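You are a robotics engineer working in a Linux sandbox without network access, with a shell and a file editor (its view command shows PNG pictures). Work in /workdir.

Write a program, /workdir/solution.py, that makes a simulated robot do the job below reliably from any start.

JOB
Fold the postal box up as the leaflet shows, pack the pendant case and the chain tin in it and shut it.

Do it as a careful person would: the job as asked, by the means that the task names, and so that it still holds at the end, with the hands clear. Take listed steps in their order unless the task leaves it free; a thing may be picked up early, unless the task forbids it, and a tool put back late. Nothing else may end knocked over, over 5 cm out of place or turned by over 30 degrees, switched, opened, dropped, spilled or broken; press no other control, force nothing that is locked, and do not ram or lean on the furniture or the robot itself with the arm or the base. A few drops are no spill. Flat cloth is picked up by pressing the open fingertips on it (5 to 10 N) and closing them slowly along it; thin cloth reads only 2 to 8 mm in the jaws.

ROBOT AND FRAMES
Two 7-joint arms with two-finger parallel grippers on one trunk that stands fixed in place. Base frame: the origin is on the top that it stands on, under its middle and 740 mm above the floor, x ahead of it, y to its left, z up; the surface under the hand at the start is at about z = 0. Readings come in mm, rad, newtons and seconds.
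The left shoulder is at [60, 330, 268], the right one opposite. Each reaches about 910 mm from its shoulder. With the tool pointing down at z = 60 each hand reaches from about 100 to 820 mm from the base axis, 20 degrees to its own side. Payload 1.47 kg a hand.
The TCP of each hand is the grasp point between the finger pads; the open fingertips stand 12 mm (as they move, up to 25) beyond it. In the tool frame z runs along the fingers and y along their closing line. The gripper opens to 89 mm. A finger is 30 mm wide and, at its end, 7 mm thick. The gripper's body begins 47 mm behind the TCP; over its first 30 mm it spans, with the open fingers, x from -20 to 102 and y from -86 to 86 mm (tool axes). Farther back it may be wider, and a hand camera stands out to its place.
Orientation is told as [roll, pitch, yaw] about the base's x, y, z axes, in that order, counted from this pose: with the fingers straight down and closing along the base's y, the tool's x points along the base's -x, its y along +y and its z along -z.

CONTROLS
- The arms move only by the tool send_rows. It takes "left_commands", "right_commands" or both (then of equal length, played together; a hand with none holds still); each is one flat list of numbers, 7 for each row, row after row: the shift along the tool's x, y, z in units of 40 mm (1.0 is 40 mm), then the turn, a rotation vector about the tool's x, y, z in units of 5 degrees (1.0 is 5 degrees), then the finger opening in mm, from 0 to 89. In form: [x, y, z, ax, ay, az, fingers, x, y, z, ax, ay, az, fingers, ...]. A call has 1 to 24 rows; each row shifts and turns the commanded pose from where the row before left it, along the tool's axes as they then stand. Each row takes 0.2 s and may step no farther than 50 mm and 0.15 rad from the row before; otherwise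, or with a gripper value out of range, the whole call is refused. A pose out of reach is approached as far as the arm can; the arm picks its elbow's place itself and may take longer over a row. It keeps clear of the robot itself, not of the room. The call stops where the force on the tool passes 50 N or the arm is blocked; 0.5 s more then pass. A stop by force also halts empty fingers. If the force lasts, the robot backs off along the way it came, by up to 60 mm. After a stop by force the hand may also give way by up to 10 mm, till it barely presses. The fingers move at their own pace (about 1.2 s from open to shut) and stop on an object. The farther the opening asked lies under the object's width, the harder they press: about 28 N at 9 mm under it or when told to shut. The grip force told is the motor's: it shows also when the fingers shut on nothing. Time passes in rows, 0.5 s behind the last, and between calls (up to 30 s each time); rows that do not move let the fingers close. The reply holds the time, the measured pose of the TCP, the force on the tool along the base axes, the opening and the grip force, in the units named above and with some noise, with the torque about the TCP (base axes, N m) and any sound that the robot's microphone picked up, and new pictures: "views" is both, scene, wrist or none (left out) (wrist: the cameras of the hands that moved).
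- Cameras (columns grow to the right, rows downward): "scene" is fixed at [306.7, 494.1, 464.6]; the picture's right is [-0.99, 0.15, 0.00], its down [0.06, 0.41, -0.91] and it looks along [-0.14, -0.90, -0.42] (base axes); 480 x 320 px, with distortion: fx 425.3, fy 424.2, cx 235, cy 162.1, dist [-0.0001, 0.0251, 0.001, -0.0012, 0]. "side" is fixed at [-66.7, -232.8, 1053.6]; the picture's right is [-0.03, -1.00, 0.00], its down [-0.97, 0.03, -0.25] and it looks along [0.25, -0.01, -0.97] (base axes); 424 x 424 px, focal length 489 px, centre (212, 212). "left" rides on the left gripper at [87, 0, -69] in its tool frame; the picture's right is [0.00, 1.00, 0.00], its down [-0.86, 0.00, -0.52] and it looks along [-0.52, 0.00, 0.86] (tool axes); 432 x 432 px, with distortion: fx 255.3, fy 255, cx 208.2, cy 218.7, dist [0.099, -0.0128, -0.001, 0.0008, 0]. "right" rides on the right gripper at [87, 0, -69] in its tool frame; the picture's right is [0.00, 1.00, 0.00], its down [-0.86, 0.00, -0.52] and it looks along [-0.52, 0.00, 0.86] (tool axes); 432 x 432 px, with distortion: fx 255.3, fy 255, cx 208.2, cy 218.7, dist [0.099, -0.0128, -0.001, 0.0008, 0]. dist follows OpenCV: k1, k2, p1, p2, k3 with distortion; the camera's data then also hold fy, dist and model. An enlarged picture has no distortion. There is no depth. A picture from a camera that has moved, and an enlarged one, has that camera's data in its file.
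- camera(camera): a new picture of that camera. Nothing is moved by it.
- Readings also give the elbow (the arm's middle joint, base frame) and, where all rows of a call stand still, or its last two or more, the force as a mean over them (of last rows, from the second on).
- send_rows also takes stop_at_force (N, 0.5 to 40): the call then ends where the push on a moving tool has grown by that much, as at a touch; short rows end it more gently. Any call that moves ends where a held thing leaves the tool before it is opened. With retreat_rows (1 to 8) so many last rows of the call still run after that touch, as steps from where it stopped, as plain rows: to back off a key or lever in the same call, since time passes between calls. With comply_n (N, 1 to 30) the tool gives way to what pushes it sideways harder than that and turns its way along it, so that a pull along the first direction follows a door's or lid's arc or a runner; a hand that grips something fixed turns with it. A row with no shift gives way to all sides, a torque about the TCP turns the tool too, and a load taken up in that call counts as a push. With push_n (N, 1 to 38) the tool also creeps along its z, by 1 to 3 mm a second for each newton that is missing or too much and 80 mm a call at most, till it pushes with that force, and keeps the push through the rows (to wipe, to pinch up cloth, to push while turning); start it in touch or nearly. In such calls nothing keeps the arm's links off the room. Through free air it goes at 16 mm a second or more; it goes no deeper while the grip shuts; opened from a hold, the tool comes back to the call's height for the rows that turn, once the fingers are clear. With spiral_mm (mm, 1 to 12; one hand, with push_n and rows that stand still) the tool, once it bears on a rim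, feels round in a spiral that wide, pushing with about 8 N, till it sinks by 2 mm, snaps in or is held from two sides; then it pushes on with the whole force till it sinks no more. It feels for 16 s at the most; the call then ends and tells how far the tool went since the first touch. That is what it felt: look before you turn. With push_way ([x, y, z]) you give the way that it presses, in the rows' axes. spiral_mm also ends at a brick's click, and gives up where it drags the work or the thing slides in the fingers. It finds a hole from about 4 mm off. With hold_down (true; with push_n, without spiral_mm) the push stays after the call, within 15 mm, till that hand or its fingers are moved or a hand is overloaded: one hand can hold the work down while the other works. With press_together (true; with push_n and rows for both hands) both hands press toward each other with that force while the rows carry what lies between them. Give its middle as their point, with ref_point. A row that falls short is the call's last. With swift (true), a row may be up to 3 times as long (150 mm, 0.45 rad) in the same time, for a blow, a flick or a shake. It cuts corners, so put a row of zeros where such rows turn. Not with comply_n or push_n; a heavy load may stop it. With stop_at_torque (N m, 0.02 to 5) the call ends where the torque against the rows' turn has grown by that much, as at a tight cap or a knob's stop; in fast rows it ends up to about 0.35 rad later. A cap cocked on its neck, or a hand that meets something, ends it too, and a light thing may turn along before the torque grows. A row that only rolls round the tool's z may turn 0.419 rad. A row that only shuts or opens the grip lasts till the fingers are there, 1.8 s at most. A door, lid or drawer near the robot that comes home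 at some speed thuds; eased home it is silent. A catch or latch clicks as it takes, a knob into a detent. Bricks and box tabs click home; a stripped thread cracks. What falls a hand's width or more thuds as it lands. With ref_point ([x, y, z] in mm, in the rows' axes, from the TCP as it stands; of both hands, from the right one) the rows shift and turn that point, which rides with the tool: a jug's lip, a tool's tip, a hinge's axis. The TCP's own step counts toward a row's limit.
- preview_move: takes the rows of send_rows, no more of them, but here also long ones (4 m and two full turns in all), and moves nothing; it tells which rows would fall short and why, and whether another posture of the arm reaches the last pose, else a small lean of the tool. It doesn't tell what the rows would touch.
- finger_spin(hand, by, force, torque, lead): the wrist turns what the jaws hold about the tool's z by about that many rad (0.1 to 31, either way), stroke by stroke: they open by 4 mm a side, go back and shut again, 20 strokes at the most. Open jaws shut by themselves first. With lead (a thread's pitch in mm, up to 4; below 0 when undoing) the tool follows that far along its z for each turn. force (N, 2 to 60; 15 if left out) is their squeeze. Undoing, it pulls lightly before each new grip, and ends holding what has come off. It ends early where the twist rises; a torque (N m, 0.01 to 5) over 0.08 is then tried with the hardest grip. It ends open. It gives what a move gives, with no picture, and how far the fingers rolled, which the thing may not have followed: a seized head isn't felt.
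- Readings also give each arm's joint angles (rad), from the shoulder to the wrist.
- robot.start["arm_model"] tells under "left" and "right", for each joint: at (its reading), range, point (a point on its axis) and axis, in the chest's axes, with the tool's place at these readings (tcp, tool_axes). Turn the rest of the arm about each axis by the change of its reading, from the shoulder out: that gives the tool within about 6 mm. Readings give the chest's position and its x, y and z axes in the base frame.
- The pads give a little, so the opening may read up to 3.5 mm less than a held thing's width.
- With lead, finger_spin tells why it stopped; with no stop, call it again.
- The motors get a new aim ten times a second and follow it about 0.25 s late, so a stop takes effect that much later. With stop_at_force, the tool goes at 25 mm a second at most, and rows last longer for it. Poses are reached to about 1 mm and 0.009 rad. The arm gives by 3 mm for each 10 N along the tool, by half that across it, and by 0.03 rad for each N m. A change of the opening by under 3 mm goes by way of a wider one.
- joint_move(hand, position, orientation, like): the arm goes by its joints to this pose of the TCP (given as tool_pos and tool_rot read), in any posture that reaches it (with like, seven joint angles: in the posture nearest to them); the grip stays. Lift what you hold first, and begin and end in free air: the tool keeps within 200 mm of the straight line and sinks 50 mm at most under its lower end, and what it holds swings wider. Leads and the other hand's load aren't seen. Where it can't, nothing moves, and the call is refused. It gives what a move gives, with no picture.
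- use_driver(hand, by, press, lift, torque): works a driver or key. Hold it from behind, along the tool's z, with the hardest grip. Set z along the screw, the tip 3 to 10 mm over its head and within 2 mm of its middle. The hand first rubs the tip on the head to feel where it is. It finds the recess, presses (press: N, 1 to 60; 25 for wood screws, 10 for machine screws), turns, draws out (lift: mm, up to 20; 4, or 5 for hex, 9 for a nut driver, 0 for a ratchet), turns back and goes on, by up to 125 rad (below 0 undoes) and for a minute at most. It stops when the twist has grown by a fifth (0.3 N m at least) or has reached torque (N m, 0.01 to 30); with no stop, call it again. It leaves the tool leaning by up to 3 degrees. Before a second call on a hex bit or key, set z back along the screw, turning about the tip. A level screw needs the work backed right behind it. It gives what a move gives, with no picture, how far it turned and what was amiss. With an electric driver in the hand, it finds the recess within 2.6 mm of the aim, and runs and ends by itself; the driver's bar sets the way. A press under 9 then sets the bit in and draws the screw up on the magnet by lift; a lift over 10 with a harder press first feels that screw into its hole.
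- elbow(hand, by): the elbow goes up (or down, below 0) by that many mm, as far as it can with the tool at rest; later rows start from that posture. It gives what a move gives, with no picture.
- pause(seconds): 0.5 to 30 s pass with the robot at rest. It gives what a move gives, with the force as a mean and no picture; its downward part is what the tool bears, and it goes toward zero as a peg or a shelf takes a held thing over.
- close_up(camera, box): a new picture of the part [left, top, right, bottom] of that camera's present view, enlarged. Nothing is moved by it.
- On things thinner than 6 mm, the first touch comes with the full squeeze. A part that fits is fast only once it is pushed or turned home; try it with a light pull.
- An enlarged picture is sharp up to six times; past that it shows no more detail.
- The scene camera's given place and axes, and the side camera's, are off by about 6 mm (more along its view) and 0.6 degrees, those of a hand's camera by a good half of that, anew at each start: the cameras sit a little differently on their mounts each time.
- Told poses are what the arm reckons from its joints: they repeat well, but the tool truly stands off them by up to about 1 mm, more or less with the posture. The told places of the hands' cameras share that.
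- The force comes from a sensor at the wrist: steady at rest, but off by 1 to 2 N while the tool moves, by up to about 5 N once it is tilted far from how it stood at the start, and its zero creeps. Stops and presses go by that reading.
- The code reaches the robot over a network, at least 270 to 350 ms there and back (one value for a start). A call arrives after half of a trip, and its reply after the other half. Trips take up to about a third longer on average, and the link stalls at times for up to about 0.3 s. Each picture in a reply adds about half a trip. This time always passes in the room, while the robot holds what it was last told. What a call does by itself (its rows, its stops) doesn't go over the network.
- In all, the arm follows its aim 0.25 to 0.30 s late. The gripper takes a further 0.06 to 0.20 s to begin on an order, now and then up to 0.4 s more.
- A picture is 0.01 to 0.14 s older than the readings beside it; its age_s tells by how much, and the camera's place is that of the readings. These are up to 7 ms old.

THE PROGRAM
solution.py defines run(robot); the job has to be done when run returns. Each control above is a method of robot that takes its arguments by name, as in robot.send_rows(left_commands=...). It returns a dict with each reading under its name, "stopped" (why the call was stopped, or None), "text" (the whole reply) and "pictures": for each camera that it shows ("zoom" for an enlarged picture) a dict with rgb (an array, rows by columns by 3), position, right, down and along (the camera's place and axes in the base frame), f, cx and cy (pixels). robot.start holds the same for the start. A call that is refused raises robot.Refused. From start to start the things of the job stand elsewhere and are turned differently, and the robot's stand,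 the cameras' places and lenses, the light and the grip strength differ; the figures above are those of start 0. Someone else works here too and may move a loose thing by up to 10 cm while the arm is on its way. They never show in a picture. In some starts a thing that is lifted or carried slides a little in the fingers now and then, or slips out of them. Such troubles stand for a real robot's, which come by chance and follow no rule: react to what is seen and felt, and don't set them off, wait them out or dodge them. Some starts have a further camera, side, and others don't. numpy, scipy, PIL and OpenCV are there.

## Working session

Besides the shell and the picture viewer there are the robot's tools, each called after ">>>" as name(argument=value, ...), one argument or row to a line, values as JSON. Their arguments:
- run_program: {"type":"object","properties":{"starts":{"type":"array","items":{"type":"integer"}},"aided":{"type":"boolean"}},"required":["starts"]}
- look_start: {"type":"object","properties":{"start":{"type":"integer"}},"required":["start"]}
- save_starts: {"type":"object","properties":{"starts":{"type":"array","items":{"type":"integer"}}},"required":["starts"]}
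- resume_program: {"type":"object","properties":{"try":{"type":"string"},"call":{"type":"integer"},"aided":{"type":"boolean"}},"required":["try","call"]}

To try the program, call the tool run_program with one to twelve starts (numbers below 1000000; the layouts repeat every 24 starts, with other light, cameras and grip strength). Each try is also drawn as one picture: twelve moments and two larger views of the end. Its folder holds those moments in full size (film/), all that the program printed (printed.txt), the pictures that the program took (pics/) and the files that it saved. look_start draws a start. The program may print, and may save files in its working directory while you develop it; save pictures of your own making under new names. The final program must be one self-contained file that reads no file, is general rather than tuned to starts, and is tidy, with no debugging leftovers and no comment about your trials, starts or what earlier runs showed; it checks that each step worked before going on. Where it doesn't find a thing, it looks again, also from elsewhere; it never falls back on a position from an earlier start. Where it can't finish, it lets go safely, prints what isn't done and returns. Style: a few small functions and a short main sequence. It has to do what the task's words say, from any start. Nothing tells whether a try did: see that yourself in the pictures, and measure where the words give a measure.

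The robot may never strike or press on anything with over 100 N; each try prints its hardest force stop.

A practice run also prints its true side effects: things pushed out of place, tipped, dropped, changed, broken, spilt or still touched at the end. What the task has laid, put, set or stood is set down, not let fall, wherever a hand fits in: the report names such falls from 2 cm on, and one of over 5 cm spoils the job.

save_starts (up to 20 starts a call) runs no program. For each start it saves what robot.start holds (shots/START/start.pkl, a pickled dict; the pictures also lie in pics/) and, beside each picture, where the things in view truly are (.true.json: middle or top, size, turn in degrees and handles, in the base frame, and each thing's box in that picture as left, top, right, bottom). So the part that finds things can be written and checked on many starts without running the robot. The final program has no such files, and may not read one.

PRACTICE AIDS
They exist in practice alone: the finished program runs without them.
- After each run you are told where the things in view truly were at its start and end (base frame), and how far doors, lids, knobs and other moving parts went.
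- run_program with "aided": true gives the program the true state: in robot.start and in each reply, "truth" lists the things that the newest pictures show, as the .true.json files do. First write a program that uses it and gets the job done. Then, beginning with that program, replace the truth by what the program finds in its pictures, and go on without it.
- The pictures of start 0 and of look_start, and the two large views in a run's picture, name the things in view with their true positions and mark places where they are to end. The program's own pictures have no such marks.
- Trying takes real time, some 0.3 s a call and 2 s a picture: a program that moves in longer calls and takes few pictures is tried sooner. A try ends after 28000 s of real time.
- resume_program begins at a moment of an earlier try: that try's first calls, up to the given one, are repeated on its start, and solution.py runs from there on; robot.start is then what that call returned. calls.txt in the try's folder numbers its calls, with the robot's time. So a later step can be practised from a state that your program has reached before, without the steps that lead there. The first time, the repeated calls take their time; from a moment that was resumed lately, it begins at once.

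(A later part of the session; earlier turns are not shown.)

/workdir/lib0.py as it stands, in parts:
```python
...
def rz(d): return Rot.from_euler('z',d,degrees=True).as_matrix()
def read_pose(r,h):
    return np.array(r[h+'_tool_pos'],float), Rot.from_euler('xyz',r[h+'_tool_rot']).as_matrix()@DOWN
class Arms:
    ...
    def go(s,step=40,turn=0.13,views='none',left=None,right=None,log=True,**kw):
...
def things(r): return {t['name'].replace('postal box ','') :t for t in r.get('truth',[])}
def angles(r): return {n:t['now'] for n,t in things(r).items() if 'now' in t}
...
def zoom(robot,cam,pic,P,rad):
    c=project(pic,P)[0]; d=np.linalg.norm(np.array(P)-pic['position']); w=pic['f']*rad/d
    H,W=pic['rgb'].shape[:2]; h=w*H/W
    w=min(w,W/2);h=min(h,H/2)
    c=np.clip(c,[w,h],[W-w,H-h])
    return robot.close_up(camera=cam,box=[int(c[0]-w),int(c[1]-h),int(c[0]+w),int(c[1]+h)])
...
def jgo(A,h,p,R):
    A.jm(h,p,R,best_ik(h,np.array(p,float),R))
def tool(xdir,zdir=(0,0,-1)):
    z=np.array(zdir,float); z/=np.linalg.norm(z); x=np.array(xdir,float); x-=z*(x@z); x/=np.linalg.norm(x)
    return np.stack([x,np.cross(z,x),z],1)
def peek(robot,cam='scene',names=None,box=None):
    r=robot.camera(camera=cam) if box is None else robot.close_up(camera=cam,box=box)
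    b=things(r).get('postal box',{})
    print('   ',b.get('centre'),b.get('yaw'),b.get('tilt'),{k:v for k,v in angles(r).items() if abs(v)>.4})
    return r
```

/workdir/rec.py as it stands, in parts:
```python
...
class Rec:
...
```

>>> run_program(
  starts=[11],
  aided=true,
)

```text
start 11: the program ran to its end; ended at 81 s after 37 calls; force stops 0; side effects: post box is still touched; picture: runs/008_start11/film.png
truly, at the start (base frame, mm): postal box middle [231.0, 139.0, 2.0], turned -20.0 degrees; pendant case middle [220.0, -180.0, 19.0], turned -89.0 degrees; postal box inside top [232.0, 141.0, 3.0], turned -20.0 degrees; chain tin middle [126.0, -181.0, 18.0], turned -89.0 degrees; postal box right lid wing middle [393.0, 285.0, 2.0], turned to 0.0 degrees (shut 90.0, open 0.0); postal box right back ear middle [370.0, 192.0, 2.0], turned to 0.0 degrees (shut 90.0, open 0.0); postal box leaflet middle [571.0, 47.0, 133.0], turned -95.0 degrees; postal box lid middle [296.0, 317.0, 2.0], turned to 0.0 degrees (shut 90.0, open 0.0); postal box back wall middle [265.0, 231.0, 2.0], turned to -0.0 degrees (shut 90.0, open 0.0); postal box right side middle [337.0, 101.0, 2.0], turned to -0.0 degrees (shut 90.0, open 0.0); postal box lid flap middle [326.0, 399.0, 2.0], turned to 0.0 degrees (shut 90.0, open 0.0); postal box right front ear middle [303.0, 9.0, 2.0], turned to -0.0 degrees (shut 90.0, open 0.0); postal box left lid wing middle [202.0, 355.0, 2.0], turned to 0.0 degrees (shut 90.0, open 0.0); postal box left back ear middle [159.0, 269.0, 2.0], turned to 0.0 degrees (shut 90.0, open 0.0); order board middle [173.0, -181.0, 5.0], turned -89.0 degrees; postal box left side middle [126.0, 178.0, 2.0], turned to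 -0.0 degrees (shut 90.0, open 0.0)
truly, at the end (base frame, mm): postal box middle [230.0, 140.0, 2.0], turned -20.0 degrees; pendant case middle [220.0, -180.0, 19.0], turned -89.0 degrees; postal box inside top [231.0, 141.0, 3.0], turned -20.0 degrees; chain tin middle [126.0, -181.0, 18.0], turned -89.0 degrees; postal box right side middle [336.0, 101.0, 2.0], turned to 0.1 degrees (shut 90.0, open 0.0); postal box left side middle [125.0, 179.0, 2.0], turned to 0.0 degrees (shut 90.0, open 0.0); postal box front wall middle [197.0, 49.0, 2.0], turned to -0.0 degrees (shut 90.0, open 0.0); postal box back wall middle [264.0, 231.0, 2.0], turned to 0.0 degrees (shut 90.0, open 0.0); postal box right back ear middle [369.0, 192.0, 2.0], turned to 0.0 degrees (shut 90.0, open 0.0); postal box right front ear middle [302.0, 10.0, 2.0], turned to -0.0 degrees (shut 90.0, open 0.0); postal box wall top middle [187.0, 21.0, 2.0], turned to -0.0 degrees (shut 90.0, open 0.0); postal box left front ear middle [92.0, 87.0, 2.0], turned to -0.0 degrees (shut 90.0, open 0.0); postal box left back ear middle [159.0, 269.0, 2.0], turned to 0.0 degrees (shut 90.0, open 0.0); postal box inner wall middle [177.0, -5.0, 2.0], turned to -0.0 degrees (shut 90.0, open 0.0); postal box lid middle [296.0, 317.0, 2.0], turned to -0.0 degrees (shut 90.0, open 0.0); postal box leaflet middle [571.0, 47.0, 133.0], turned -95.0 degrees
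truly, parts that move: postal box right lid wing turns from 90 (shut) to 0 (open) degrees: 0 at the start, 0 to 0 on the way, 0 at the end; postal box right back ear turns from 90 (shut) to 0 (open) degrees: 0 at the start, 0 to 0 on the way, 0 at the end; postal box lid turns from 90 (shut) to 0 (open) degrees: 0 at the start, 0 to 0 on the way, -0 at the end; postal box back wall turns from 90 (shut) to 0 (open) degrees: -0 at the start, -0 to -0 on the way, 0 at the end; postal box right side turns from 90 (shut) to 0 (open) degrees: -0 at the start, -0 to 0.4 on the way, 0.1 at the end; postal box lid flap turns from 90 (shut) to 0 (open) degrees: 0 at the start, 0 to 0 on the way, 0 at the end; postal box right front ear turns from 90 (shut) to 0 (open) degrees: -0 at the start, -0 to -0 on the way, -0 at the end; postal box left lid wing turns from 90 (shut) to 0 (open) degrees: 0 at the start, 0 to 0 on the way, 0 at the end
jm left [212.1 146.  124.2] [  51.6  -41.1   -1.4  169.5   -1.1   51.7 -148.6] 
jm right [385.9  82.4 124.5] [ 52.4  17.4  -0.7 112.6   0.1  50.1  71.8] 
#5 t12 l p[212.5 145.4  27.2] e[ 0.3 -0.5  4.6] a[-0.   0.1  0.3] F[-3.6  4.2 13.2] g0.0  
#5 t12 r p[381.7  84.6  25.6] e[0.4 0.6 0.4] a[-0.  -0.1  0. ] F[0.1 0.2 0.2] g0.0  
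#6 t15 r p[374.4  86.6  25.4] e[ 7.2 -2.6  0.2] a[-0.1 -0.1  0. ] F[0.  0.2 0.1] g0.0 stopped in row 12 (right hand): the force on the tool changed by as much as was asked; the commanded pose now lies on the row's line, as far along as the tool got 
touch 137.17388374666754
#7 t16 r p[373.5  86.6  25.3] e[-0.3 -0.1  0.1] a[0. 0. 0.] F[0.2 0.2 0.2] g0.0  
#8 t17 r p[373.7  86.7  26.4] e[-0.1 -0.   0.2] a[0. 0. 0.] F[0.3 0.3 0. ] g0.0  
#9 t19 r p[373.5  86.5  28.6] e[-0.2 -0.3 -0.2] a[0. 0. 0.] F[ 0.   0.1 -0.1] g0.0  
#10 t20 r p[373.5  86.7  32.2] e[ 0.2 -0.2 -0.1] a[0. 0. 0.] F[-0.2  0.2 -0.1] g0.0  
#11 t21 r p[372.6  87.1  36.3] e[ 0.  -0.1 -0.3] a[ 0.1 -0.   0. ] F[-0.1  0.3 -0.1] g0.0  
#12 t23 r p[371.4  87.2  41.8] e[ 0.5 -0.6 -0.6] a[0. 0. 0.] F[-0.1  0.  -0.1] g0.0  
#13 t25 r p[368.1  88.6  48.8] e[-0.1 -0.2  0.2] a[ 0.1 -0.   0. ] F[-0.1  0.2  0. ] g0.0  
    [231.0, 140.0, 2.0] -20.0 0 {}
#15 t27 r p[362.4  90.8  49.7] e[ 0.  -0.1  0.1] a[0. 0. 0.] F[ 0.1  0.4 -0.1] g0.0  
    [231.0, 140.0, 2.0] -20.0 0 {}
    [231.0, 140.0, 2.0] -20.0 0 {}
#19 t32 r p[363.8  90.3  39.6] e[-0.6  0.1  0. ] a[0. 0. 0.] F[ 0.   0.3 -0.3] g0.0  
#20 t35 r p[344.6  97.2  49.5] e[-0.1 -0.2 -0.1] a[0. 0. 0.] F[-0.1  0.2 -0.1] g0.0  
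    [231.0, 140.0, 2.0] -20.0 0 {}
    [231.0, 140.0, 2.0] -20.0 0 {}
#24 t41 r p[328.2 102.9  50.1] e[ 0.  -0.5  0.5] a[0. 0. 0.] F[-0.1  0.4 -0.2] g0.0  
    [231.0, 140.0, 2.0] -20.0 0 {}
    [231.0, 140.0, 2.0] -20.0 0 {}
#28 t48 r p[320.3 105.9  49.5] e[ 0.1 -0.5 -0.1] a[0. 0. 0.] F[0.2 0.5 0.1] g0.0  
    [231.0, 140.0, 2.0] -20.0 0 {}
    [231.0, 140.0, 2.0] -20.0 0 {}
#32 t56 r p[312.7 108.9  49.7] e[ 3.  -1.3  0.1] a[ 0.2  0.5 -0.2] F[ 5.  -0.8 -0.2] g0.0  
    [230.0, 140.0, 2.0] -20.0 0 {}
    [230.0, 140.0, 2.0] -20.0 0 {}
    [230.0, 140.0, 2.0] -20.0 0 {}
```

```bash
cd /workdir; cat > solution.py <<'EOF'
import sys,os
sys.path.insert(0,'/workdir')
from lib0 import *
from rec import Rec
def run(robot):
    robot=Rec(robot)
    A=Arms(robot)
    c=np.array([231,139,0.]); B=rz(-20.1)
    W=lambda u,v,z:c+B@[u,v,z+24.6]
    RR=B@tool([1,0,0]); RL=B@tool([-1,0,0])
    A.go(left=[(W(-30,40,170),None,0)],right=[(W(170,-100,170),None,0)],log=False)
    jgo(A,'left',W(-45,-20,100),RL)
    jgo(A,'right',W(165,0,100),RR)
    A.go(left=[(W(-45,-20,10),)],right=[(W(165,0,10),)],log=False)
    A.go(left=[(W(-45,-20,-2),)],right=[(W(160,0,0.3),)],step=3)
    for u in (138,137,136,135,134):
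        A.go(right=[(W(u+15.5,0,0.3),)],step=2)
    r=51.5-3.5
    for a in (3,6,10,15,22,30):
        t=np.radians(a)
        A.go(right=[(W(86.5+15.5+r*np.cos(t)+1.5*np.sin(t),0,max(.3,r*np.sin(t)-1)),)],step=2)
    peek(robot)
    for a in (45,70,90,110,130):
        t=np.radians(a); h=25
        u=86.5+(51.5*np.cos(t) if a<90 else (h-1.5)/np.tan(t))+1.5
        A.go(right=[(W(u+15.5,0,h),)],step=4)
        peek(robot)
        A.go(right=[(W(86.5+15.5+50,0,h if a>70 else 5),)],step=8,log=False)
        peek(robot)
        if a<=70: A.go(right=[(W(86.5+15.5+47,0,5),),(W(86.5+15.5+40,0,15),)],step=4,log=False)
    robot.pause(seconds=20)
    peek(robot)
EOF
```

```text
(no output)
```

>>> run_program(
  starts=[11],
  aided=true,
)

```text
start 11: the program ran to its end; ended at 85 s after 41 calls; force stops 0; side effects: post box is still touched; picture: runs/009_start11/film.png
truly, at the start (base frame, mm): postal box middle [231.0, 139.0, 2.0], turned -20.0 degrees; pendant case middle [220.0, -180.0, 19.0], turned -89.0 degrees; postal box inside top [232.0, 141.0, 3.0], turned -20.0 degrees; chain tin middle [126.0, -181.0, 18.0], turned -89.0 degrees; postal box right lid wing middle [393.0, 285.0, 2.0], turned to 0.0 degrees (shut 90.0, open 0.0); postal box right back ear middle [370.0, 192.0, 2.0], turned to 0.0 degrees (shut 90.0, open 0.0); postal box leaflet middle [571.0, 47.0, 133.0], turned -95.0 degrees; postal box lid middle [296.0, 317.0, 2.0], turned to 0.0 degrees (shut 90.0, open 0.0); postal box back wall middle [265.0, 231.0, 2.0], turned to -0.0 degrees (shut 90.0, open 0.0); postal box right side middle [337.0, 101.0, 2.0], turned to -0.0 degrees (shut 90.0, open 0.0); postal box lid flap middle [326.0, 399.0, 2.0], turned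 to 0.0 degrees (shut 90.0, open 0.0); postal box right front ear middle [303.0, 9.0, 2.0], turned to -0.0 degrees (shut 90.0, open 0.0); postal box left lid wing middle [202.0, 355.0, 2.0], turned to 0.0 degrees (shut 90.0, open 0.0); postal box left back ear middle [159.0, 269.0, 2.0], turned to 0.0 degrees (shut 90.0, open 0.0); order board middle [173.0, -181.0, 5.0], turned -89.0 degrees; postal box left side middle [126.0, 178.0, 2.0], turned to -0.0 degrees (shut 90.0, open 0.0)
truly, at the end (base frame, mm): postal box middle [232.0, 138.0, 2.0], turned -20.0 degrees; pendant case middle [220.0, -180.0, 19.0], turned -89.0 degrees; postal box inside top [233.0, 140.0, 3.0], turned -20.0 degrees; chain tin middle [126.0, -181.0, 18.0], turned -89.0 degrees; postal box right side middle [338.0, 100.0, 2.0], turned to 0.0 degrees (shut 90.0, open 0.0); postal box left side middle [127.0, 177.0, 2.0], turned to 0.0 degrees (shut 90.0, open 0.0); postal box front wall middle [199.0, 47.0, 2.0], turned to 0.0 degrees (shut 90.0, open 0.0); postal box left front ear middle [94.0, 85.0, 2.0], turned to 0.0 degrees (shut 90.0, open 0.0); postal box right back ear middle [370.0, 191.0, 2.0], turned to 0.0 degrees (shut 90.0, open 0.0); postal box right front ear middle [304.0, 8.0, 2.0], turned to -0.0 degrees (shut 90.0, open 0.0); postal box wall top middle [189.0, 20.0, 2.0], turned to -0.0 degrees (shut 90.0, open 0.0); postal box back wall middle [265.0, 230.0, 2.0], turned to 0.0 degrees (shut 90.0, open 0.0); postal box left back ear middle [160.0, 267.0, 2.0], turned to 0.0 degrees (shut 90.0, open 0.0); postal box inner wall middle [179.0, -7.0, 2.0], turned to -0.0 degrees (shut 90.0, open 0.0); postal box leaflet middle [571.0, 47.0, 133.0], turned -95.0 degrees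; postal box right lid wing middle [393.0, 285.0, 2.0], turned to -0.0 degrees (shut 90.0, open 0.0)
truly, parts that move: postal box right lid wing turns from 90 (shut) to 0 (open) degrees: 0 at the start, 0 to 0 on the way, -0 at the end; postal box right back ear turns from 90 (shut) to 0 (open) degrees: 0 at the start, 0 to 0 on the way, 0 at the end; postal box lid turns from 90 (shut) to 0 (open) degrees: 0 at the start, 0 to 0 on the way, -0 at the end; postal box back wall turns from 90 (shut) to 0 (open) degrees: -0 at the start, -0 to -0 on the way, 0 at the end; postal box right side turns from 90 (shut) to 0 (open) degrees: -0 at the start, -0 to 7.4 on the way, 0 at the end; postal box lid flap turns from 90 (shut) to 0 (open) degrees: 0 at the start, 0 to 0 on the way, 0 at the end; postal box right front ear turns from 90 (shut) to 0 (open) degrees: -0 at the start, -0 to -0 on the way, -0 at the end; postal box left lid wing turns from 90 (shut) to 0 (open) degrees: 0 at the start, 0 to 0 on the way, 0 at the end
jm left [182.3 135.7 124.9] [  58.5  -44.    -0.7  170.8   -0.8   53.5 -141.5] 
jm right [385.   82.3 124.5] [ 50.8  17.2   1.  112.9  -0.2  49.9  71.8] 
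#5 t12 l p[182.1 135.2  27.3] e[ 0.2 -0.5  4.7] a[0.2 0.  0.2] F[-1.8  4.  13. ] g0.0  
#5 t12 r p[381.   83.9  24.9] e[-0.3 -0.1  0. ] a[0.1 0.1 0.2] F[0.1 0.2 0.1] g0.0  
#6 t14 r p[375.4  86.5  24.8] e[ 0.2  0.3 -0.1] a[0.1 0.1 0.2] F[0.  0.1 0. ] g0.0  
#7 t15 r p[374.9  86.3  24.8] e[ 0.7 -0.3 -0.1] a[0.1 0.1 0.1] F[ 0.6 -0.2  0.1] g0.0  
#8 t16 r p[374.9  86.3  24.9] e[ 1.6 -0.6  0. ] a[ 0.1 -0.   0.1] F[ 2.4 -0.4  0.3] g0.0  
#9 t17 r p[374.8  86.2  25.1] e[ 2.5 -1.1  0.2] a[ 0.1 -0.2  0. ] F[ 3.9 -0.7  0.2] g0.0  
#10 t18 r p[374.8  86.2  25.2] e[ 3.4 -1.4  0.3] a[ 0.  -0.2  0. ] F[ 4.6 -2.   0.3] g0.0  
#11 t19 r p[374.6  86.2  26.8] e[ 2.7 -1.2  0.7] a[ 0.1 -0.2  0. ] F[ 4.9 -0.6  0. ] g0.0  
#12 t20 r p[374.7  86.3  28.7] e[ 2.9 -1.2  0.1] a[ 0.  -0.2 -0.1] F[ 4.8 -1.4 -0.9] g0.0  
#13 t22 r p[373.9  86.5  31.5] e[ 2.5 -1.1 -0.4] a[-0.1 -0.2 -0.1] F[ 4.8 -1.3 -1.4] g0.0  
#14 t24 r p[372.7  86.3  36.6] e[ 2.  -1.6  0.6] a[0.1 0.1 0.2] F[-0.1  0.5  0. ] g0.0  
#15 t26 r p[369.1  88.5  42.1] e[-0.   0.   0.5] a[0.1 0.1 0.2] F[ 0.   0.2 -0.1] g0.0  
#16 t28 r p[366.5  89.8  47.9] e[-0.   0.4  0.3] a[0.1 0.1 0.2] F[0.2 0.3 0. ] g0.0  
    [232.0, 139.0, 2.0] -20.0 0 {}
#18 t30 r p[362.2  91.   50.4] e[-0.2  0.1  0.8] a[0.1 0.1 0.2] F[ 0.   0.3 -0.2] g0.0  
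    [232.0, 139.0, 2.0] -20.0 0 {}
    [232.0, 139.0, 2.0] -20.0 0 {}
#23 t36 r p[343.9  97.2  50.5] e[-0.8 -0.2  0.9] a[0.1 0.1 0.2] F[ 0.1  0.2 -0.1] g0.0  
    [232.0, 139.0, 2.0] -20.0 0 {}
    [232.0, 139.0, 2.0] -20.0 0 {}
#28 t44 r p[327.7 103.4  50.3] e[-0.5 -0.   0.7] a[0.1 0.1 0.2] F[0.  0.3 0.1] g0.0  
    [232.0, 139.0, 2.0] -20.0 0 {}
    [232.0, 139.0, 2.0] -20.0 0 {}
#32 t51 r p[319.5 106.8  50. ] e[-0.7  0.4  0.4] a[0.1 0.1 0.2] F[0.  0.6 0. ] g0.0  
    [232.0, 139.0, 2.0] -20.0 0 {}
    [232.0, 138.0, 2.0] -20.0 0 {}
#36 t59 r p[309.  110.6  50. ] e[-0.7  0.4  0.4] a[0.1 0.1 0.2] F[ 0.1  0.4 -0.1] g0.0  
    [232.0, 138.0, 2.0] -20.0 0 {}
    [232.0, 138.0, 2.0] -20.0 0 {}
    [232.0, 138.0, 2.0] -20.0 0 {}
```

```bash
cd /workdir; cat > solution.py <<'EOF'
import sys,os
sys.path.insert(0,'/workdir')
from lib0 import *
from rec import Rec
def run(robot):
    robot=Rec(robot)
    A=Arms(robot)
    c=np.array([231.5,139,0.]); B=rz(-20.1)
    W=lambda u,v,z:c+B@[u,v,z+24.6]
    RL=B@tool([-1,0,0])
    def face(u,z,tilt,v=0):
        t=np.radians(tilt); R=B@tool([0,1,0],[-np.sin(t),0,-np.cos(t)])
        y=R[:,1]*np.sign(R[:,1]@B[:,0])
        return c+B@[u,v,z]+6*y-24.6*R[:,2],R
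    A.go(left=[(W(-30,40,170),None,0)],right=[(W(170,-100,170),None,0)],log=False)
    jgo(A,'left',W(-45,-20,100),RL)
    jgo(A,'right',*face(160,100,0))
    A.go(left=[(W(-45,-20,10),)],right=[face(150,10,0)],log=False)
    A.go(left=[(W(-45,-20,-3),)],step=3)
    for tilt,pre in ((0,3),(0,6),(6,3),(6,6),(-6,6)):
        z0=.2+max(0,12*np.sin(np.radians(tilt)))
        print(tilt,pre)
        A.go(right=[face(148,8,tilt),face(145,z0,tilt)],step=3,log=False)
        A.go(right=[face(138-pre,z0,tilt)],step=2)
        r=51.5-pre
        arc=lambda a:face(86.5+r*np.cos(np.radians(a)),z0+r*np.sin(np.radians(a)),tilt)
        A.go(right=[arc(a) for a in (2,4,6,8,10,12)],step=3)
        pic=peek(robot,'right')['pictures']['right']
        robot.pause(seconds=3)
        zoom(robot,'right',pic,c+B@[138,0,10],25)
        peek(robot,'right')
        A.go(right=[arc(a) for a in (8,4,0)]+[face(148,z0,tilt)],step=3,log=False)
EOF
```

```text
(no output)
```

>>> run_program(
  starts=[11],
  aided=true,
)

```text
start 11: the program ran to its end; ended at 85 s after 45 calls; force stops 0; side effects: post box is still touched; picture: runs/010_start11/film.png
truly, at the start (base frame, mm): postal box middle [231.0, 139.0, 2.0], turned -20.0 degrees; pendant case middle [220.0, -180.0, 19.0], turned -89.0 degrees; postal box inside top [232.0, 141.0, 3.0], turned -20.0 degrees; chain tin middle [126.0, -181.0, 18.0], turned -89.0 degrees; postal box right lid wing middle [393.0, 285.0, 2.0], turned to 0.0 degrees (shut 90.0, open 0.0); postal box right back ear middle [370.0, 192.0, 2.0], turned to 0.0 degrees (shut 90.0, open 0.0); postal box leaflet middle [571.0, 47.0, 133.0], turned -95.0 degrees; postal box lid middle [296.0, 317.0, 2.0], turned to 0.0 degrees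 (shut 90.0, open 0.0); postal box back wall middle [265.0, 231.0, 2.0], turned to -0.0 degrees (shut 90.0, open 0.0); postal box right side middle [337.0, 101.0, 2.0], turned to -0.0 degrees (shut 90.0, open 0.0); postal box lid flap middle [326.0, 399.0, 2.0], turned to 0.0 degrees (shut 90.0, open 0.0); postal box right front ear middle [303.0, 9.0, 2.0], turned to -0.0 degrees (shut 90.0, open 0.0); postal box left lid wing middle [202.0, 355.0, 2.0], turned to 0.0 degrees (shut 90.0, open 0.0); postal box left back ear middle [159.0, 269.0, 2.0], turned to 0.0 degrees (shut 90.0, open 0.0); order board middle [173.0, -181.0, 5.0], turned -89.0 degrees; postal box left side middle [126.0, 178.0, 2.0], turned to -0.0 degrees (shut 90.0, open 0.0)
truly, at the end (base frame, mm): postal box middle [232.0, 138.0, 2.0], turned -20.0 degrees; pendant case middle [220.0, -180.0, 19.0], turned -89.0 degrees; postal box inside top [233.0, 139.0, 3.0], turned -20.0 degrees; chain tin middle [126.0, -181.0, 18.0], turned -89.0 degrees; postal box right side middle [337.0, 100.0, 2.0], turned to 0.2 degrees (shut 90.0, open 0.0); postal box left side middle [127.0, 176.0, 2.0], turned to 0.0 degrees (shut 90.0, open 0.0); postal box front wall middle [199.0, 46.0, 2.0], turned to 0.0 degrees (shut 90.0, open 0.0); postal box left front ear middle [93.0, 84.0, 2.0], turned to 0.0 degrees (shut 90.0, open 0.0); postal box right back ear middle [370.0, 191.0, 2.0], turned to 0.1 degrees (shut 90.0, open 0.0); postal box right front ear middle [304.0, 8.0, 2.0], turned to 0.0 degrees (shut 90.0, open 0.0); postal box wall top middle [189.0, 19.0, 2.0], turned to -0.0 degrees (shut 90.0, open 0.0); postal box back wall middle [265.0, 229.0, 2.0], turned to 0.0 degrees (shut 90.0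, open 0.0); postal box left back ear middle [160.0, 267.0, 2.0], turned to 0.0 degrees (shut 90.0, open 0.0); postal box inner wall middle [179.0, -8.0, 2.0], turned to -0.0 degrees (shut 90.0, open 0.0); postal box leaflet middle [571.0, 47.0, 133.0], turned -95.0 degrees; postal box right lid wing middle [393.0, 284.0, 2.0], turned to -0.0 degrees (shut 90.0, open 0.0)
truly, parts that move: postal box right lid wing turns from 90 (shut) to 0 (open) degrees: 0 at the start, 0 to 0 on the way, -0 at the end; postal box right back ear turns from 90 (shut) to 0 (open) degrees: 0 at the start, 0 to 0.1 on the way, 0.1 at the end; postal box lid turns from 90 (shut) to 0 (open) degrees: 0 at the start, 0 to 0 on the way, 0 at the end; postal box back wall turns from 90 (shut) to 0 (open) degrees: -0 at the start, -0 to -0 on the way, 0 at the end; postal box right side turns from 90 (shut) to 0 (open) degrees: -0 at the start, -0 to 10.7 on the way, 0.2 at the end; postal box lid flap turns from 90 (shut) to 0 (open) degrees: 0 at the start, 0 to 0 on the way, 0 at the end; postal box right front ear turns from 90 (shut) to 0 (open) degrees: -0 at the start, -0 to 0.1 on the way, 0 at the end; postal box left lid wing turns from 90 (shut) to 0 (open) degrees: 0 at the start, 0 to 0 on the way, 0 at the end
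jm left [182.1 135.7 124.9] [  58.5  -44.3   -0.4  171.    -0.7   53.4 -141.4] 
jm right [387.4  81.6 124.2] [ 51.2  17.4   0.3 112.6  -0.1  50.1 -18.3] 
#5 t10 l p[182.2 135.3  27.2] e[-0.2 -0.4  5.6] a[ 0.2 -0.2  0.2] F[-3.4  5.3 16.6] g0.0  
0 3
#7 t14 r p[364.9  90.8  27.1] e[1.  0.3 2.3] a[ 0.1 -0.1  0.1] F[ 1.6 -1.2  3.2] g0.0  
#8 t16 r p[363.5  91.   35.7] e[0.6 0.1 0.8] a[0.  0.  0.1] F[0.2 0.1 0. ] g0.0  
    [232.0, 139.0, 2.0] -20.0 0 {}
    [232.0, 139.0, 2.0] -20.0 0 {}
0 6
#15 t29 r p[362.2  92.4  27.4] e[1.1 0.8 2.6] a[ 0.1 -0.1  0.1] F[ 1.5 -0.5  2.8] g0.0  
#16 t31 r p[359.9  91.4  34.5] e[-0.3 -0.5  0.2] a[0.  0.  0.1] F[0.  0.4 0. ] g0.0  
    [232.0, 138.0, 2.0] -20.0 0 {}
    [232.0, 138.0, 2.0] -20.0 0 {}
6 3
#23 t44 r p[367.2  89.5  26.8] e[ 0.9 -0.2  1.5] a[0.  0.  0.1] F[ 1.4 -0.3  2.5] g0.0  
#24 t46 r p[365.7  89.3  34.9] e[ 0.4 -0.7 -0.5] a[-0.1  0.1  0.1] F[ 0.1  0.4 -0.3] g0.0  
    [232.0, 138.0, 2.0] -20.0 0 {}
    [232.0, 138.0, 2.0] -20.0 0 {}
6 6
#31 t59 r p[365.7  90.8  26.8] e[2.2 0.1 1.5] a[-0.  -0.1 -0. ] F[ 1.8 -0.4  3.3] g0.0  
#32 t61 r p[362.8  91.1  34.4] e[ 0.3  0.1 -0.4] a[-0.1  0.2  0.1] F[ 0.1  0.3 -0.3] g0.0  
    [232.0, 138.0, 2.0] -20.0 0 {}
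    [232.0, 138.0, 2.0] -20.0 0 {}
-6 6
#39 t74 r p[364.3  90.   25.7] e[ 5.7 -2.5  0.4] a[ 0.  -0.5 -0.4] F[ 7.5 -2.  -0.4] g0.0  
#40 t76 r p[363.3  90.3  34. ] e[ 5.6 -2.5 -0.8] a[ 0.  -0.5 -0.3] F[ 6.7 -0.7 -1.8] g0.0  
    [232.0, 138.0, 2.0] -20.0 0 {'right side': 10.7}
    [232.0, 138.0, 2.0] -20.0 0 {'right side': 10.7}
```

```bash
cd /workdir; python3 tools.py '*zoom' 5 300; cat > solution.py <<'EOF'
import sys,os
sys.path.insert(0,'/workdir')
from lib0 import *
from rec import Rec
def run(robot):
    robot=Rec(robot)
    A=Arms(robot)
    c=np.array([370,-120,0.])
    A.go(right=[([370,-120,200],None,0)],log=False)
    jgo(A,'right',c+[0,0,100],tool([1,0,0]))
    def probe(R,g=0):
        low=lambda R,L:max(L*-R[2,2]+abs(R[2,0])*15.5+abs(R[2,1])*(6+g/2),(L-10)*-R[2,2]+abs(R[2,0])*8+abs(R[2,1])*(13+g/2))
        h=low(R,24.6)
        A.go(right=[(c+[0,0,h+20],R,g),(c+[0,0,h+4],)],log=False)
        A.go(right=[(c+[0,0,h-16],)],step=2,stop_at_force=3,log=False)
        r=A.go(right=[(A.cmd['right'][0]-[0,0,1],)],log=False)
        p,R=read_pose(r,'right')
        A.go(right=[(c+[0,0,h+20],)],log=False)
        return '%.1f(%.1f;%.0fN)'%(p[2],p[2]-low(R,24.6),r['right_force'][2])
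    print('y',[(t,probe(tool([1,0,0],[0,np.sin(np.radians(t)),-np.cos(np.radians(t))]))) for t in (0,5,10,20,30,40,48)])
    print('x',[(t,probe(tool([1,0,0],[np.sin(np.radians(t)),0,-np.cos(np.radians(t))]))) for t in (0,5,10,20,30,45)])
    print('g',[(g,probe(tool([1,0,0]),g)) for g in (0,10,20,30,45,60,70,80,89)])
EOF
```

```text
(no output)
```

View /workdir/v/s.png

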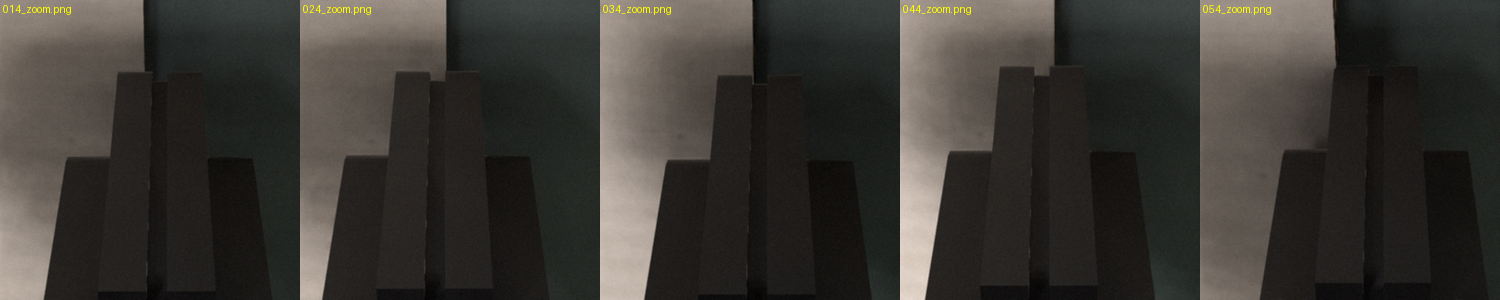

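>>> run_program(
  starts=[11],
)

```text
start 11: the program ran to its end; ended at 128 s after 90 calls; force stops 0; side effects: none; picture: runs/011_start11/film.png
truly, at the start (base frame, mm): postal box middle [231.0, 139.0, 2.0], turned -20.0 degrees; pendant case middle [220.0, -180.0, 19.0], turned -89.0 degrees; postal box inside top [232.0, 141.0, 3.0], turned -20.0 degrees; chain tin middle [126.0, -181.0, 18.0], turned -89.0 degrees; postal box right lid wing middle [393.0, 285.0, 2.0], turned to 0.0 degrees (shut 90.0, open 0.0); postal box right back ear middle [370.0, 192.0, 2.0], turned to 0.0 degrees (shut 90.0, open 0.0); postal box leaflet middle [571.0, 47.0, 133.0], turned -95.0 degrees; postal box lid middle [296.0, 317.0, 2.0], turned to 0.0 degrees (shut 90.0, open 0.0); postal box back wall middle [265.0, 231.0, 2.0], turned to -0.0 degrees (shut 90.0, open 0.0); postal box right side middle [337.0, 101.0, 2.0], turned to -0.0 degrees (shut 90.0, open 0.0); postal box lid flap middle [326.0, 399.0, 2.0], turned to 0.0 degrees (shut 90.0, open 0.0); postal box right front ear middle [303.0, 9.0, 2.0], turned to -0.0 degrees (shut 90.0, open 0.0); postal box left lid wing middle [202.0, 355.0, 2.0], turned to 0.0 degrees (shut 90.0, open 0.0); postal box left back ear middle [159.0, 269.0, 2.0], turned to 0.0 degrees (shut 90.0, open 0.0); order board middle [173.0, -181.0, 5.0], turned -89.0 degrees; postal box left side middle [126.0, 178.0, 2.0], turned to -0.0 degrees (shut 90.0, open 0.0)
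truly, at the end (base frame, mm): postal box middle [231.0, 139.0, 2.0], turned -20.0 degrees; pendant case middle [220.0, -180.0, 19.0], turned -89.0 degrees; postal box inside top [232.0, 141.0, 3.0], turned -20.0 degrees; chain tin middle [126.0, -181.0, 18.0], turned -89.0 degrees; postal box right front ear middle [303.0, 9.0, 2.0], turned to -0.0 degrees (shut 90.0, open 0.0); order board middle [173.0, -181.0, 5.0], turned -89.0 degrees; postal box inner wall middle [178.0, -6.0, 2.0], turned to -0.0 degrees (shut 90.0, open 0.0); postal box right side middle [337.0, 101.0, 2.0], turned to -0.0 degrees (shut 90.0, open 0.0); postal box wall top middle [188.0, 21.0, 2.0], turned to -0.0 degrees (shut 90.0, open 0.0); postal box front wall middle [198.0, 48.0, 2.0], turned to -0.0 degrees (shut 90.0, open 0.0); postal box leaflet middle [571.0, 47.0, 133.0], turned -95.0 degrees; postal box right lid wing middle [393.0, 285.0, 2.0], turned to 0.0 degrees (shut 90.0, open 0.0); postal box right back ear middle [370.0, 192.0, 2.0], turned to 0.0 degrees (shut 90.0, open 0.0); postal box lid middle [296.0, 317.0, 2.0], turned to 0.0 degrees (shut 90.0, open 0.0); postal box back wall middle [265.0, 231.0, 2.0], turned to -0.0 degrees (shut 90.0, open 0.0); postal box lid flap middle [326.0, 399.0, 2.0], turned to 0.0 degrees (shut 90.0, open 0.0)
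truly, parts that move: postal box right lid wing turns from 90 (shut) to 0 (open) degrees: 0 at the start, 0 to 0 on the way, 0 at the end; postal box right back ear turns from 90 (shut) to 0 (open) degrees: 0 at the start, 0 to 0 on the way, 0 at the end; postal box lid turns from 90 (shut) to 0 (open) degrees: 0 at the start, 0 to 0 on the way, 0 at the end; postal box back wall turns from 90 (shut) to 0 (open) degrees: -0 at the start, -0 to -0 on the way, -0 at the end; postal box right side turns from 90 (shut) to 0 (open) degrees: -0 at the start, -0 to -0 on the way, -0 at the end; postal box lid flap turns from 90 (shut) to 0 (open) degrees: 0 at the start, 0 to 0 on the way, 0 at the end; postal box right front ear turns from 90 (shut) to 0 (open) degrees: -0 at the start, -0 to -0 on the way, -0 at the end; postal box left lid wing turns from 90 (shut) to 0 (open) degrees: 0 at the start, 0 to 0 on the way, 0 at the end
jm right [ 370.1 -119.8  100.3] [ 28.   -5.6   6.2 146.6   0.9  39.1  33.4] 
y [(0, '24.6(-0.0;3N)'), (5, '24.7(-0.4;3N)'), (10, '24.8(-0.5;3N)'), (20, '24.3(-0.9;2N)'), (30, '23.4(-0.9;3N)'), (40, '21.7(-1.0;3N)'), (48, '21.0(0.1;4N)')]
x [(0, '24.5(-0.2;3N)'), (5, '25.7(-0.2;3N)'), (10, '26.8(-0.1;3N)'), (20, '28.0(-0.4;4N)'), (30, '28.8(-0.3;3N)'), (45, '27.8(-0.6;4N)')]
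g [(0, '24.7(0.1;3N)'), (10, '25.0(0.4;3N)'), (20, '25.5(0.9;3N)'), (30, '25.0(0.3;3N)'), (45, '23.8(-0.9;3N)'), (60, '21.0(-3.6;3N)'), (70, '18.8(-5.8;2N)'), (80, '15.8(-8.9;2N)'), (89, '12.4(-12.2;3N)')]
```

```bash
cd /workdir; cat > solution.py <<'EOF'
import sys,os
sys.path.insert(0,'/workdir')
from lib0 import *
from rec import Rec
def run(robot):
    robot=Rec(robot)
    A=Arms(robot)
    c=np.array([231.5,139,0.]); B=rz(-20.1)
    def side(u,z,tilt=0,v=0,s=1):
        t=np.radians(tilt); R=B@tool([s,0,0],[-s*np.sin(t),0,-np.cos(t)])
        return c+B@[u,v,z]+15.5*R[:,0]-24.6*R[:,2],R
    def st(tag):
        r=robot.camera(camera='right'); a=angles(r).get('right side',np.nan); F=-B.T@A.r['right_force']; t=np.radians(a)
        print(tag,'ang',a,'T %.1f N %.1f'%(-F[0]*np.sin(t)+F[2]*np.cos(t),-F[0]*np.cos(t)-F[2]*np.sin(t)),things(r)['postal box']['centre'],things(r)['postal box']['tilt'],A.r['left_force'],A.r.get('sounds',''))
    A.go(left=[(c+B@[-30,40,200],None,0)],right=[(c+B@[170,-100,200],None,0)],log=False)
    jgo(A,'left',*side(0,100,15,-10,-1))
    jgo(A,'right',*side(160,100))
    A.go(left=[side(0,20,15,-10,-1)],right=[side(150,10)],log=False)
    A.go(left=[side(0,3+8-7,15,-10,-1)],right=[side(143,-.3)],step=3)
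    A.go(right=[side(130,0)],step=2)
    r=51.5-8
    arc=lambda a:side(86.5+r*np.cos(np.radians(a)),r*np.sin(np.radians(a)))
    for a in (5,10,15,20,25,30,40):
        A.go(right=[arc(a)],step=3,log=False); st(a)
    A.go(right=[side(150,35)],step=5,log=False); st('free')
    A.go(right=[side(150,2)],step=10,log=False)
    for a in (45,70,90,110,130):
        t=np.radians(a); h=25
        u=86.5+(51.5*np.cos(t) if a<90 else (h-1.5)/np.tan(t))+1.5
        A.go(right=([side(134,3),side(128,12)] if a==45 else [])+[side(u,h if a>45 else 20)],step=4,log=False); st(a)
        A.go(right=[side(140,h if a>70 else 3)],step=8,log=False); st('free')
    robot.pause(seconds=20); st('later')
    peek(robot)
EOF
```

```text
(no output)
```

>>> run_program(
  starts=[11],
  aided=true,
)

```text
start 11: the program ran to its end; ended at 94 s after 46 calls; force stops 0; side effects: post box is still touched; picture: runs/012_start11/film.png
truly, at the start (base frame, mm): postal box middle [231.0, 139.0, 2.0], turned -20.0 degrees; pendant case middle [220.0, -180.0, 19.0], turned -89.0 degrees; postal box inside top [232.0, 141.0, 3.0], turned -20.0 degrees; chain tin middle [126.0, -181.0, 18.0], turned -89.0 degrees; postal box right lid wing middle [393.0, 285.0, 2.0], turned to 0.0 degrees (shut 90.0, open 0.0); postal box right back ear middle [370.0, 192.0, 2.0], turned to 0.0 degrees (shut 90.0, open 0.0); postal box leaflet middle [571.0, 47.0, 133.0], turned -95.0 degrees; postal box lid middle [296.0, 317.0, 2.0], turned to 0.0 degrees (shut 90.0, open 0.0); postal box back wall middle [265.0, 231.0, 2.0], turned to -0.0 degrees (shut 90.0, open 0.0); postal box right side middle [337.0, 101.0, 2.0], turned to -0.0 degrees (shut 90.0, open 0.0); postal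 box lid flap middle [326.0, 399.0, 2.0], turned to 0.0 degrees (shut 90.0, open 0.0); postal box right front ear middle [303.0, 9.0, 2.0], turned to -0.0 degrees (shut 90.0, open 0.0); postal box left lid wing middle [202.0, 355.0, 2.0], turned to 0.0 degrees (shut 90.0, open 0.0); postal box left back ear middle [159.0, 269.0, 2.0], turned to 0.0 degrees (shut 90.0, open 0.0); order board middle [173.0, -181.0, 5.0], turned -89.0 degrees; postal box left side middle [126.0, 178.0, 2.0], turned to -0.0 degrees (shut 90.0, open 0.0)
truly, at the end (base frame, mm): postal box middle [230.0, 139.0, 1.0], turned -20.0 degrees; pendant case middle [220.0, -180.0, 19.0], turned -89.0 degrees; postal box inside top [230.0, 141.0, 3.0], turned -20.0 degrees; chain tin middle [126.0, -181.0, 18.0], turned -89.0 degrees; postal box right side middle [321.0, 106.0, 25.0], turned to 64.8 degrees (shut 90.0, open 0.0); postal box front wall middle [196.0, 48.0, 2.0], turned to 0.0 degrees (shut 90.0, open 0.0); postal box left side middle [124.0, 178.0, 2.0], turned to 0.1 degrees (shut 90.0, open 0.0); postal box back wall middle [263.0, 230.0, 2.0], turned to 0.1 degrees (shut 90.0, open 0.0); postal box right back ear middle [354.0, 197.0, 25.0], turned to 0.0 degrees (shut 90.0, open 0.0); postal box right front ear middle [288.0, 14.0, 25.0], turned to -0.0 degrees (shut 90.0, open 0.0); postal box wall top middle [186.0, 21.0, 2.0], turned to -0.0 degrees (shut 90.0, open 0.0); postal box left front ear middle [91.0, 86.0, 2.0], turned to 0.0 degrees (shut 90.0, open 0.0); postal box left back ear middle [158.0, 268.0, 2.0], turned to 0.1 degrees (shut 90.0, open 0.0); postal box inner wall middle [177.0, -6.0, 2.0], turned to -0.0 degrees (shut 90.0, open 0.0); postal box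 leaflet middle [571.0, 47.0, 133.0], turned -95.0 degrees; postal box lid middle [295.0, 317.0, 2.0], turned to -0.1 degrees (shut 90.0, open 0.0)
truly, parts that move: postal box right lid wing turns from 90 (shut) to 0 (open) degrees: 0 at the start, 0 to 0 on the way, -0 at the end; postal box right back ear turns from 90 (shut) to 0 (open) degrees: 0 at the start, 0 to 0 on the way, 0 at the end; postal box lid turns from 90 (shut) to 0 (open) degrees: 0 at the start, -0.1 to 0 on the way, -0.1 at the end; postal box back wall turns from 90 (shut) to 0 (open) degrees: -0 at the start, -0 to 0.1 on the way, 0.1 at the end; postal box right side turns from 90 (shut) to 0 (open) degrees: -0 at the start, -0 to 125.3 on the way, 64.8 at the end; postal box lid flap turns from 90 (shut) to 0 (open) degrees: 0 at the start, 0 to 0 on the way, 0 at the end; postal box right front ear turns from 90 (shut) to 0 (open) degrees: -0 at the start, -0 to -0 on the way, -0 at the end; postal box left lid wing turns from 90 (shut) to 0 (open) degrees: 0 at the start, 0 to 0 on the way, 0 at the end
jm left [207.9 137.2 120. ] [ 95.4 -17.2 -21.1 153.9 148.8 -37.4  78.5] 
jm right [396.4  78.3 124.3] [ 52.2  18.   -1.9 111.8   1.   50.3  69.6] 
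#5 t16 l p[207.8 136.3  29.9] e[-0.2 -0.6  6.1] a[-0.1 -0.3  0.1] F[ 5.5  2.8 37. ] g0.0  
#5 t16 r p[380.8  84.7  24.6] e[0.5 0.2 0.3] a[0.1 0.1 0.3] F[-0.3  0.5  1.2] g0.0  
#6 t18 r p[374.1  86.7  24.8] e[ 6.  -2.3  0.2] a[ 0.  -0.6 -0.2] F[ 8.9 -2.4  0. ] g0.0  
5 ang 4.7 T 1.6 N 9.3 [231.0, 139.0, 2.0] 0 [4.8, 2.9, 37.3] 
10 ang 8.6 T 2.6 N 8.8 [231.0, 139.0, 2.0] 0 [4.3, 2.3, 38.5] 
15 ang 12.3 T 3.4 N 8.2 [231.0, 139.0, 2.0] 0 [4.5, 2.2, 38.7] 
20 ang 15.7 T 4.1 N 7.9 [231.0, 139.0, 2.0] 0 [4.1, 2.3, 39.0] 
25 ang 20.0 T 4.1 N 7.9 [231.0, 139.0, 1.0] 0 [3.8, 2.4, 39.5] 
30 ang 24.7 T 4.0 N 8.1 [230.0, 139.0, 1.0] 0 [3.6, 2.3, 39.5] 
40 ang 33.9 T 4.0 N 7.7 [230.0, 139.0, 1.0] 0 [3.2, 2.3, 40.0] 
free ang 12.5 T -0.2 N -0.3 [230.0, 139.0, 1.0] 0 [3.1, 2.3, 40.3] 
45 ang 32.8 T 3.3 N 4.1 [230.0, 139.0, 1.0] 0 [2.8, 2.4, 40.3] 
free ang 14.9 T -0.1 N -0.1 [230.0, 139.0, 1.0] 0 [2.8, 2.2, 40.4] 
70 ang 63.5 T 3.1 N 3.2 [230.0, 139.0, 1.0] 0 [3.0, 2.6, 41.0] 
free ang 30.7 T -0.0 N -0.2 [230.0, 139.0, 1.0] 0 [2.9, 2.6, 41.3] 
90 ang 87.2 T 2.7 N -1.3 [230.0, 139.0, 1.0] 0 [2.8, 2.6, 41.5] 
free ang 43.7 T -0.1 N -0.0 [230.0, 139.0, 1.0] 0 [2.5, 2.5, 41.7] 
110 ang 101.1 T 5.5 N 0.5 [230.0, 139.0, 1.0] 0 [2.6, 2.5, 41.3] 
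free ang 51.1 T -0.2 N -0.0 [230.0, 139.0, 1.0] 0 [2.5, 2.4, 41.3] 
130 ang 125.3 T 4.1 N -2.2 [230.0, 139.0, 1.0] 0 [2.4, 2.4, 41.4] 
free ang 64.8 T -0.1 N -0.1 [230.0, 139.0, 1.0] 0 [2.3, 2.1, 41.5] 
later ang 64.8 T -0.1 N -0.1 [230.0, 139.0, 1.0] 0 [2.3, 2.1, 41.5] 
    [230.0, 139.0, 1.0] -20.0 0 {'right side': 64.8}
```

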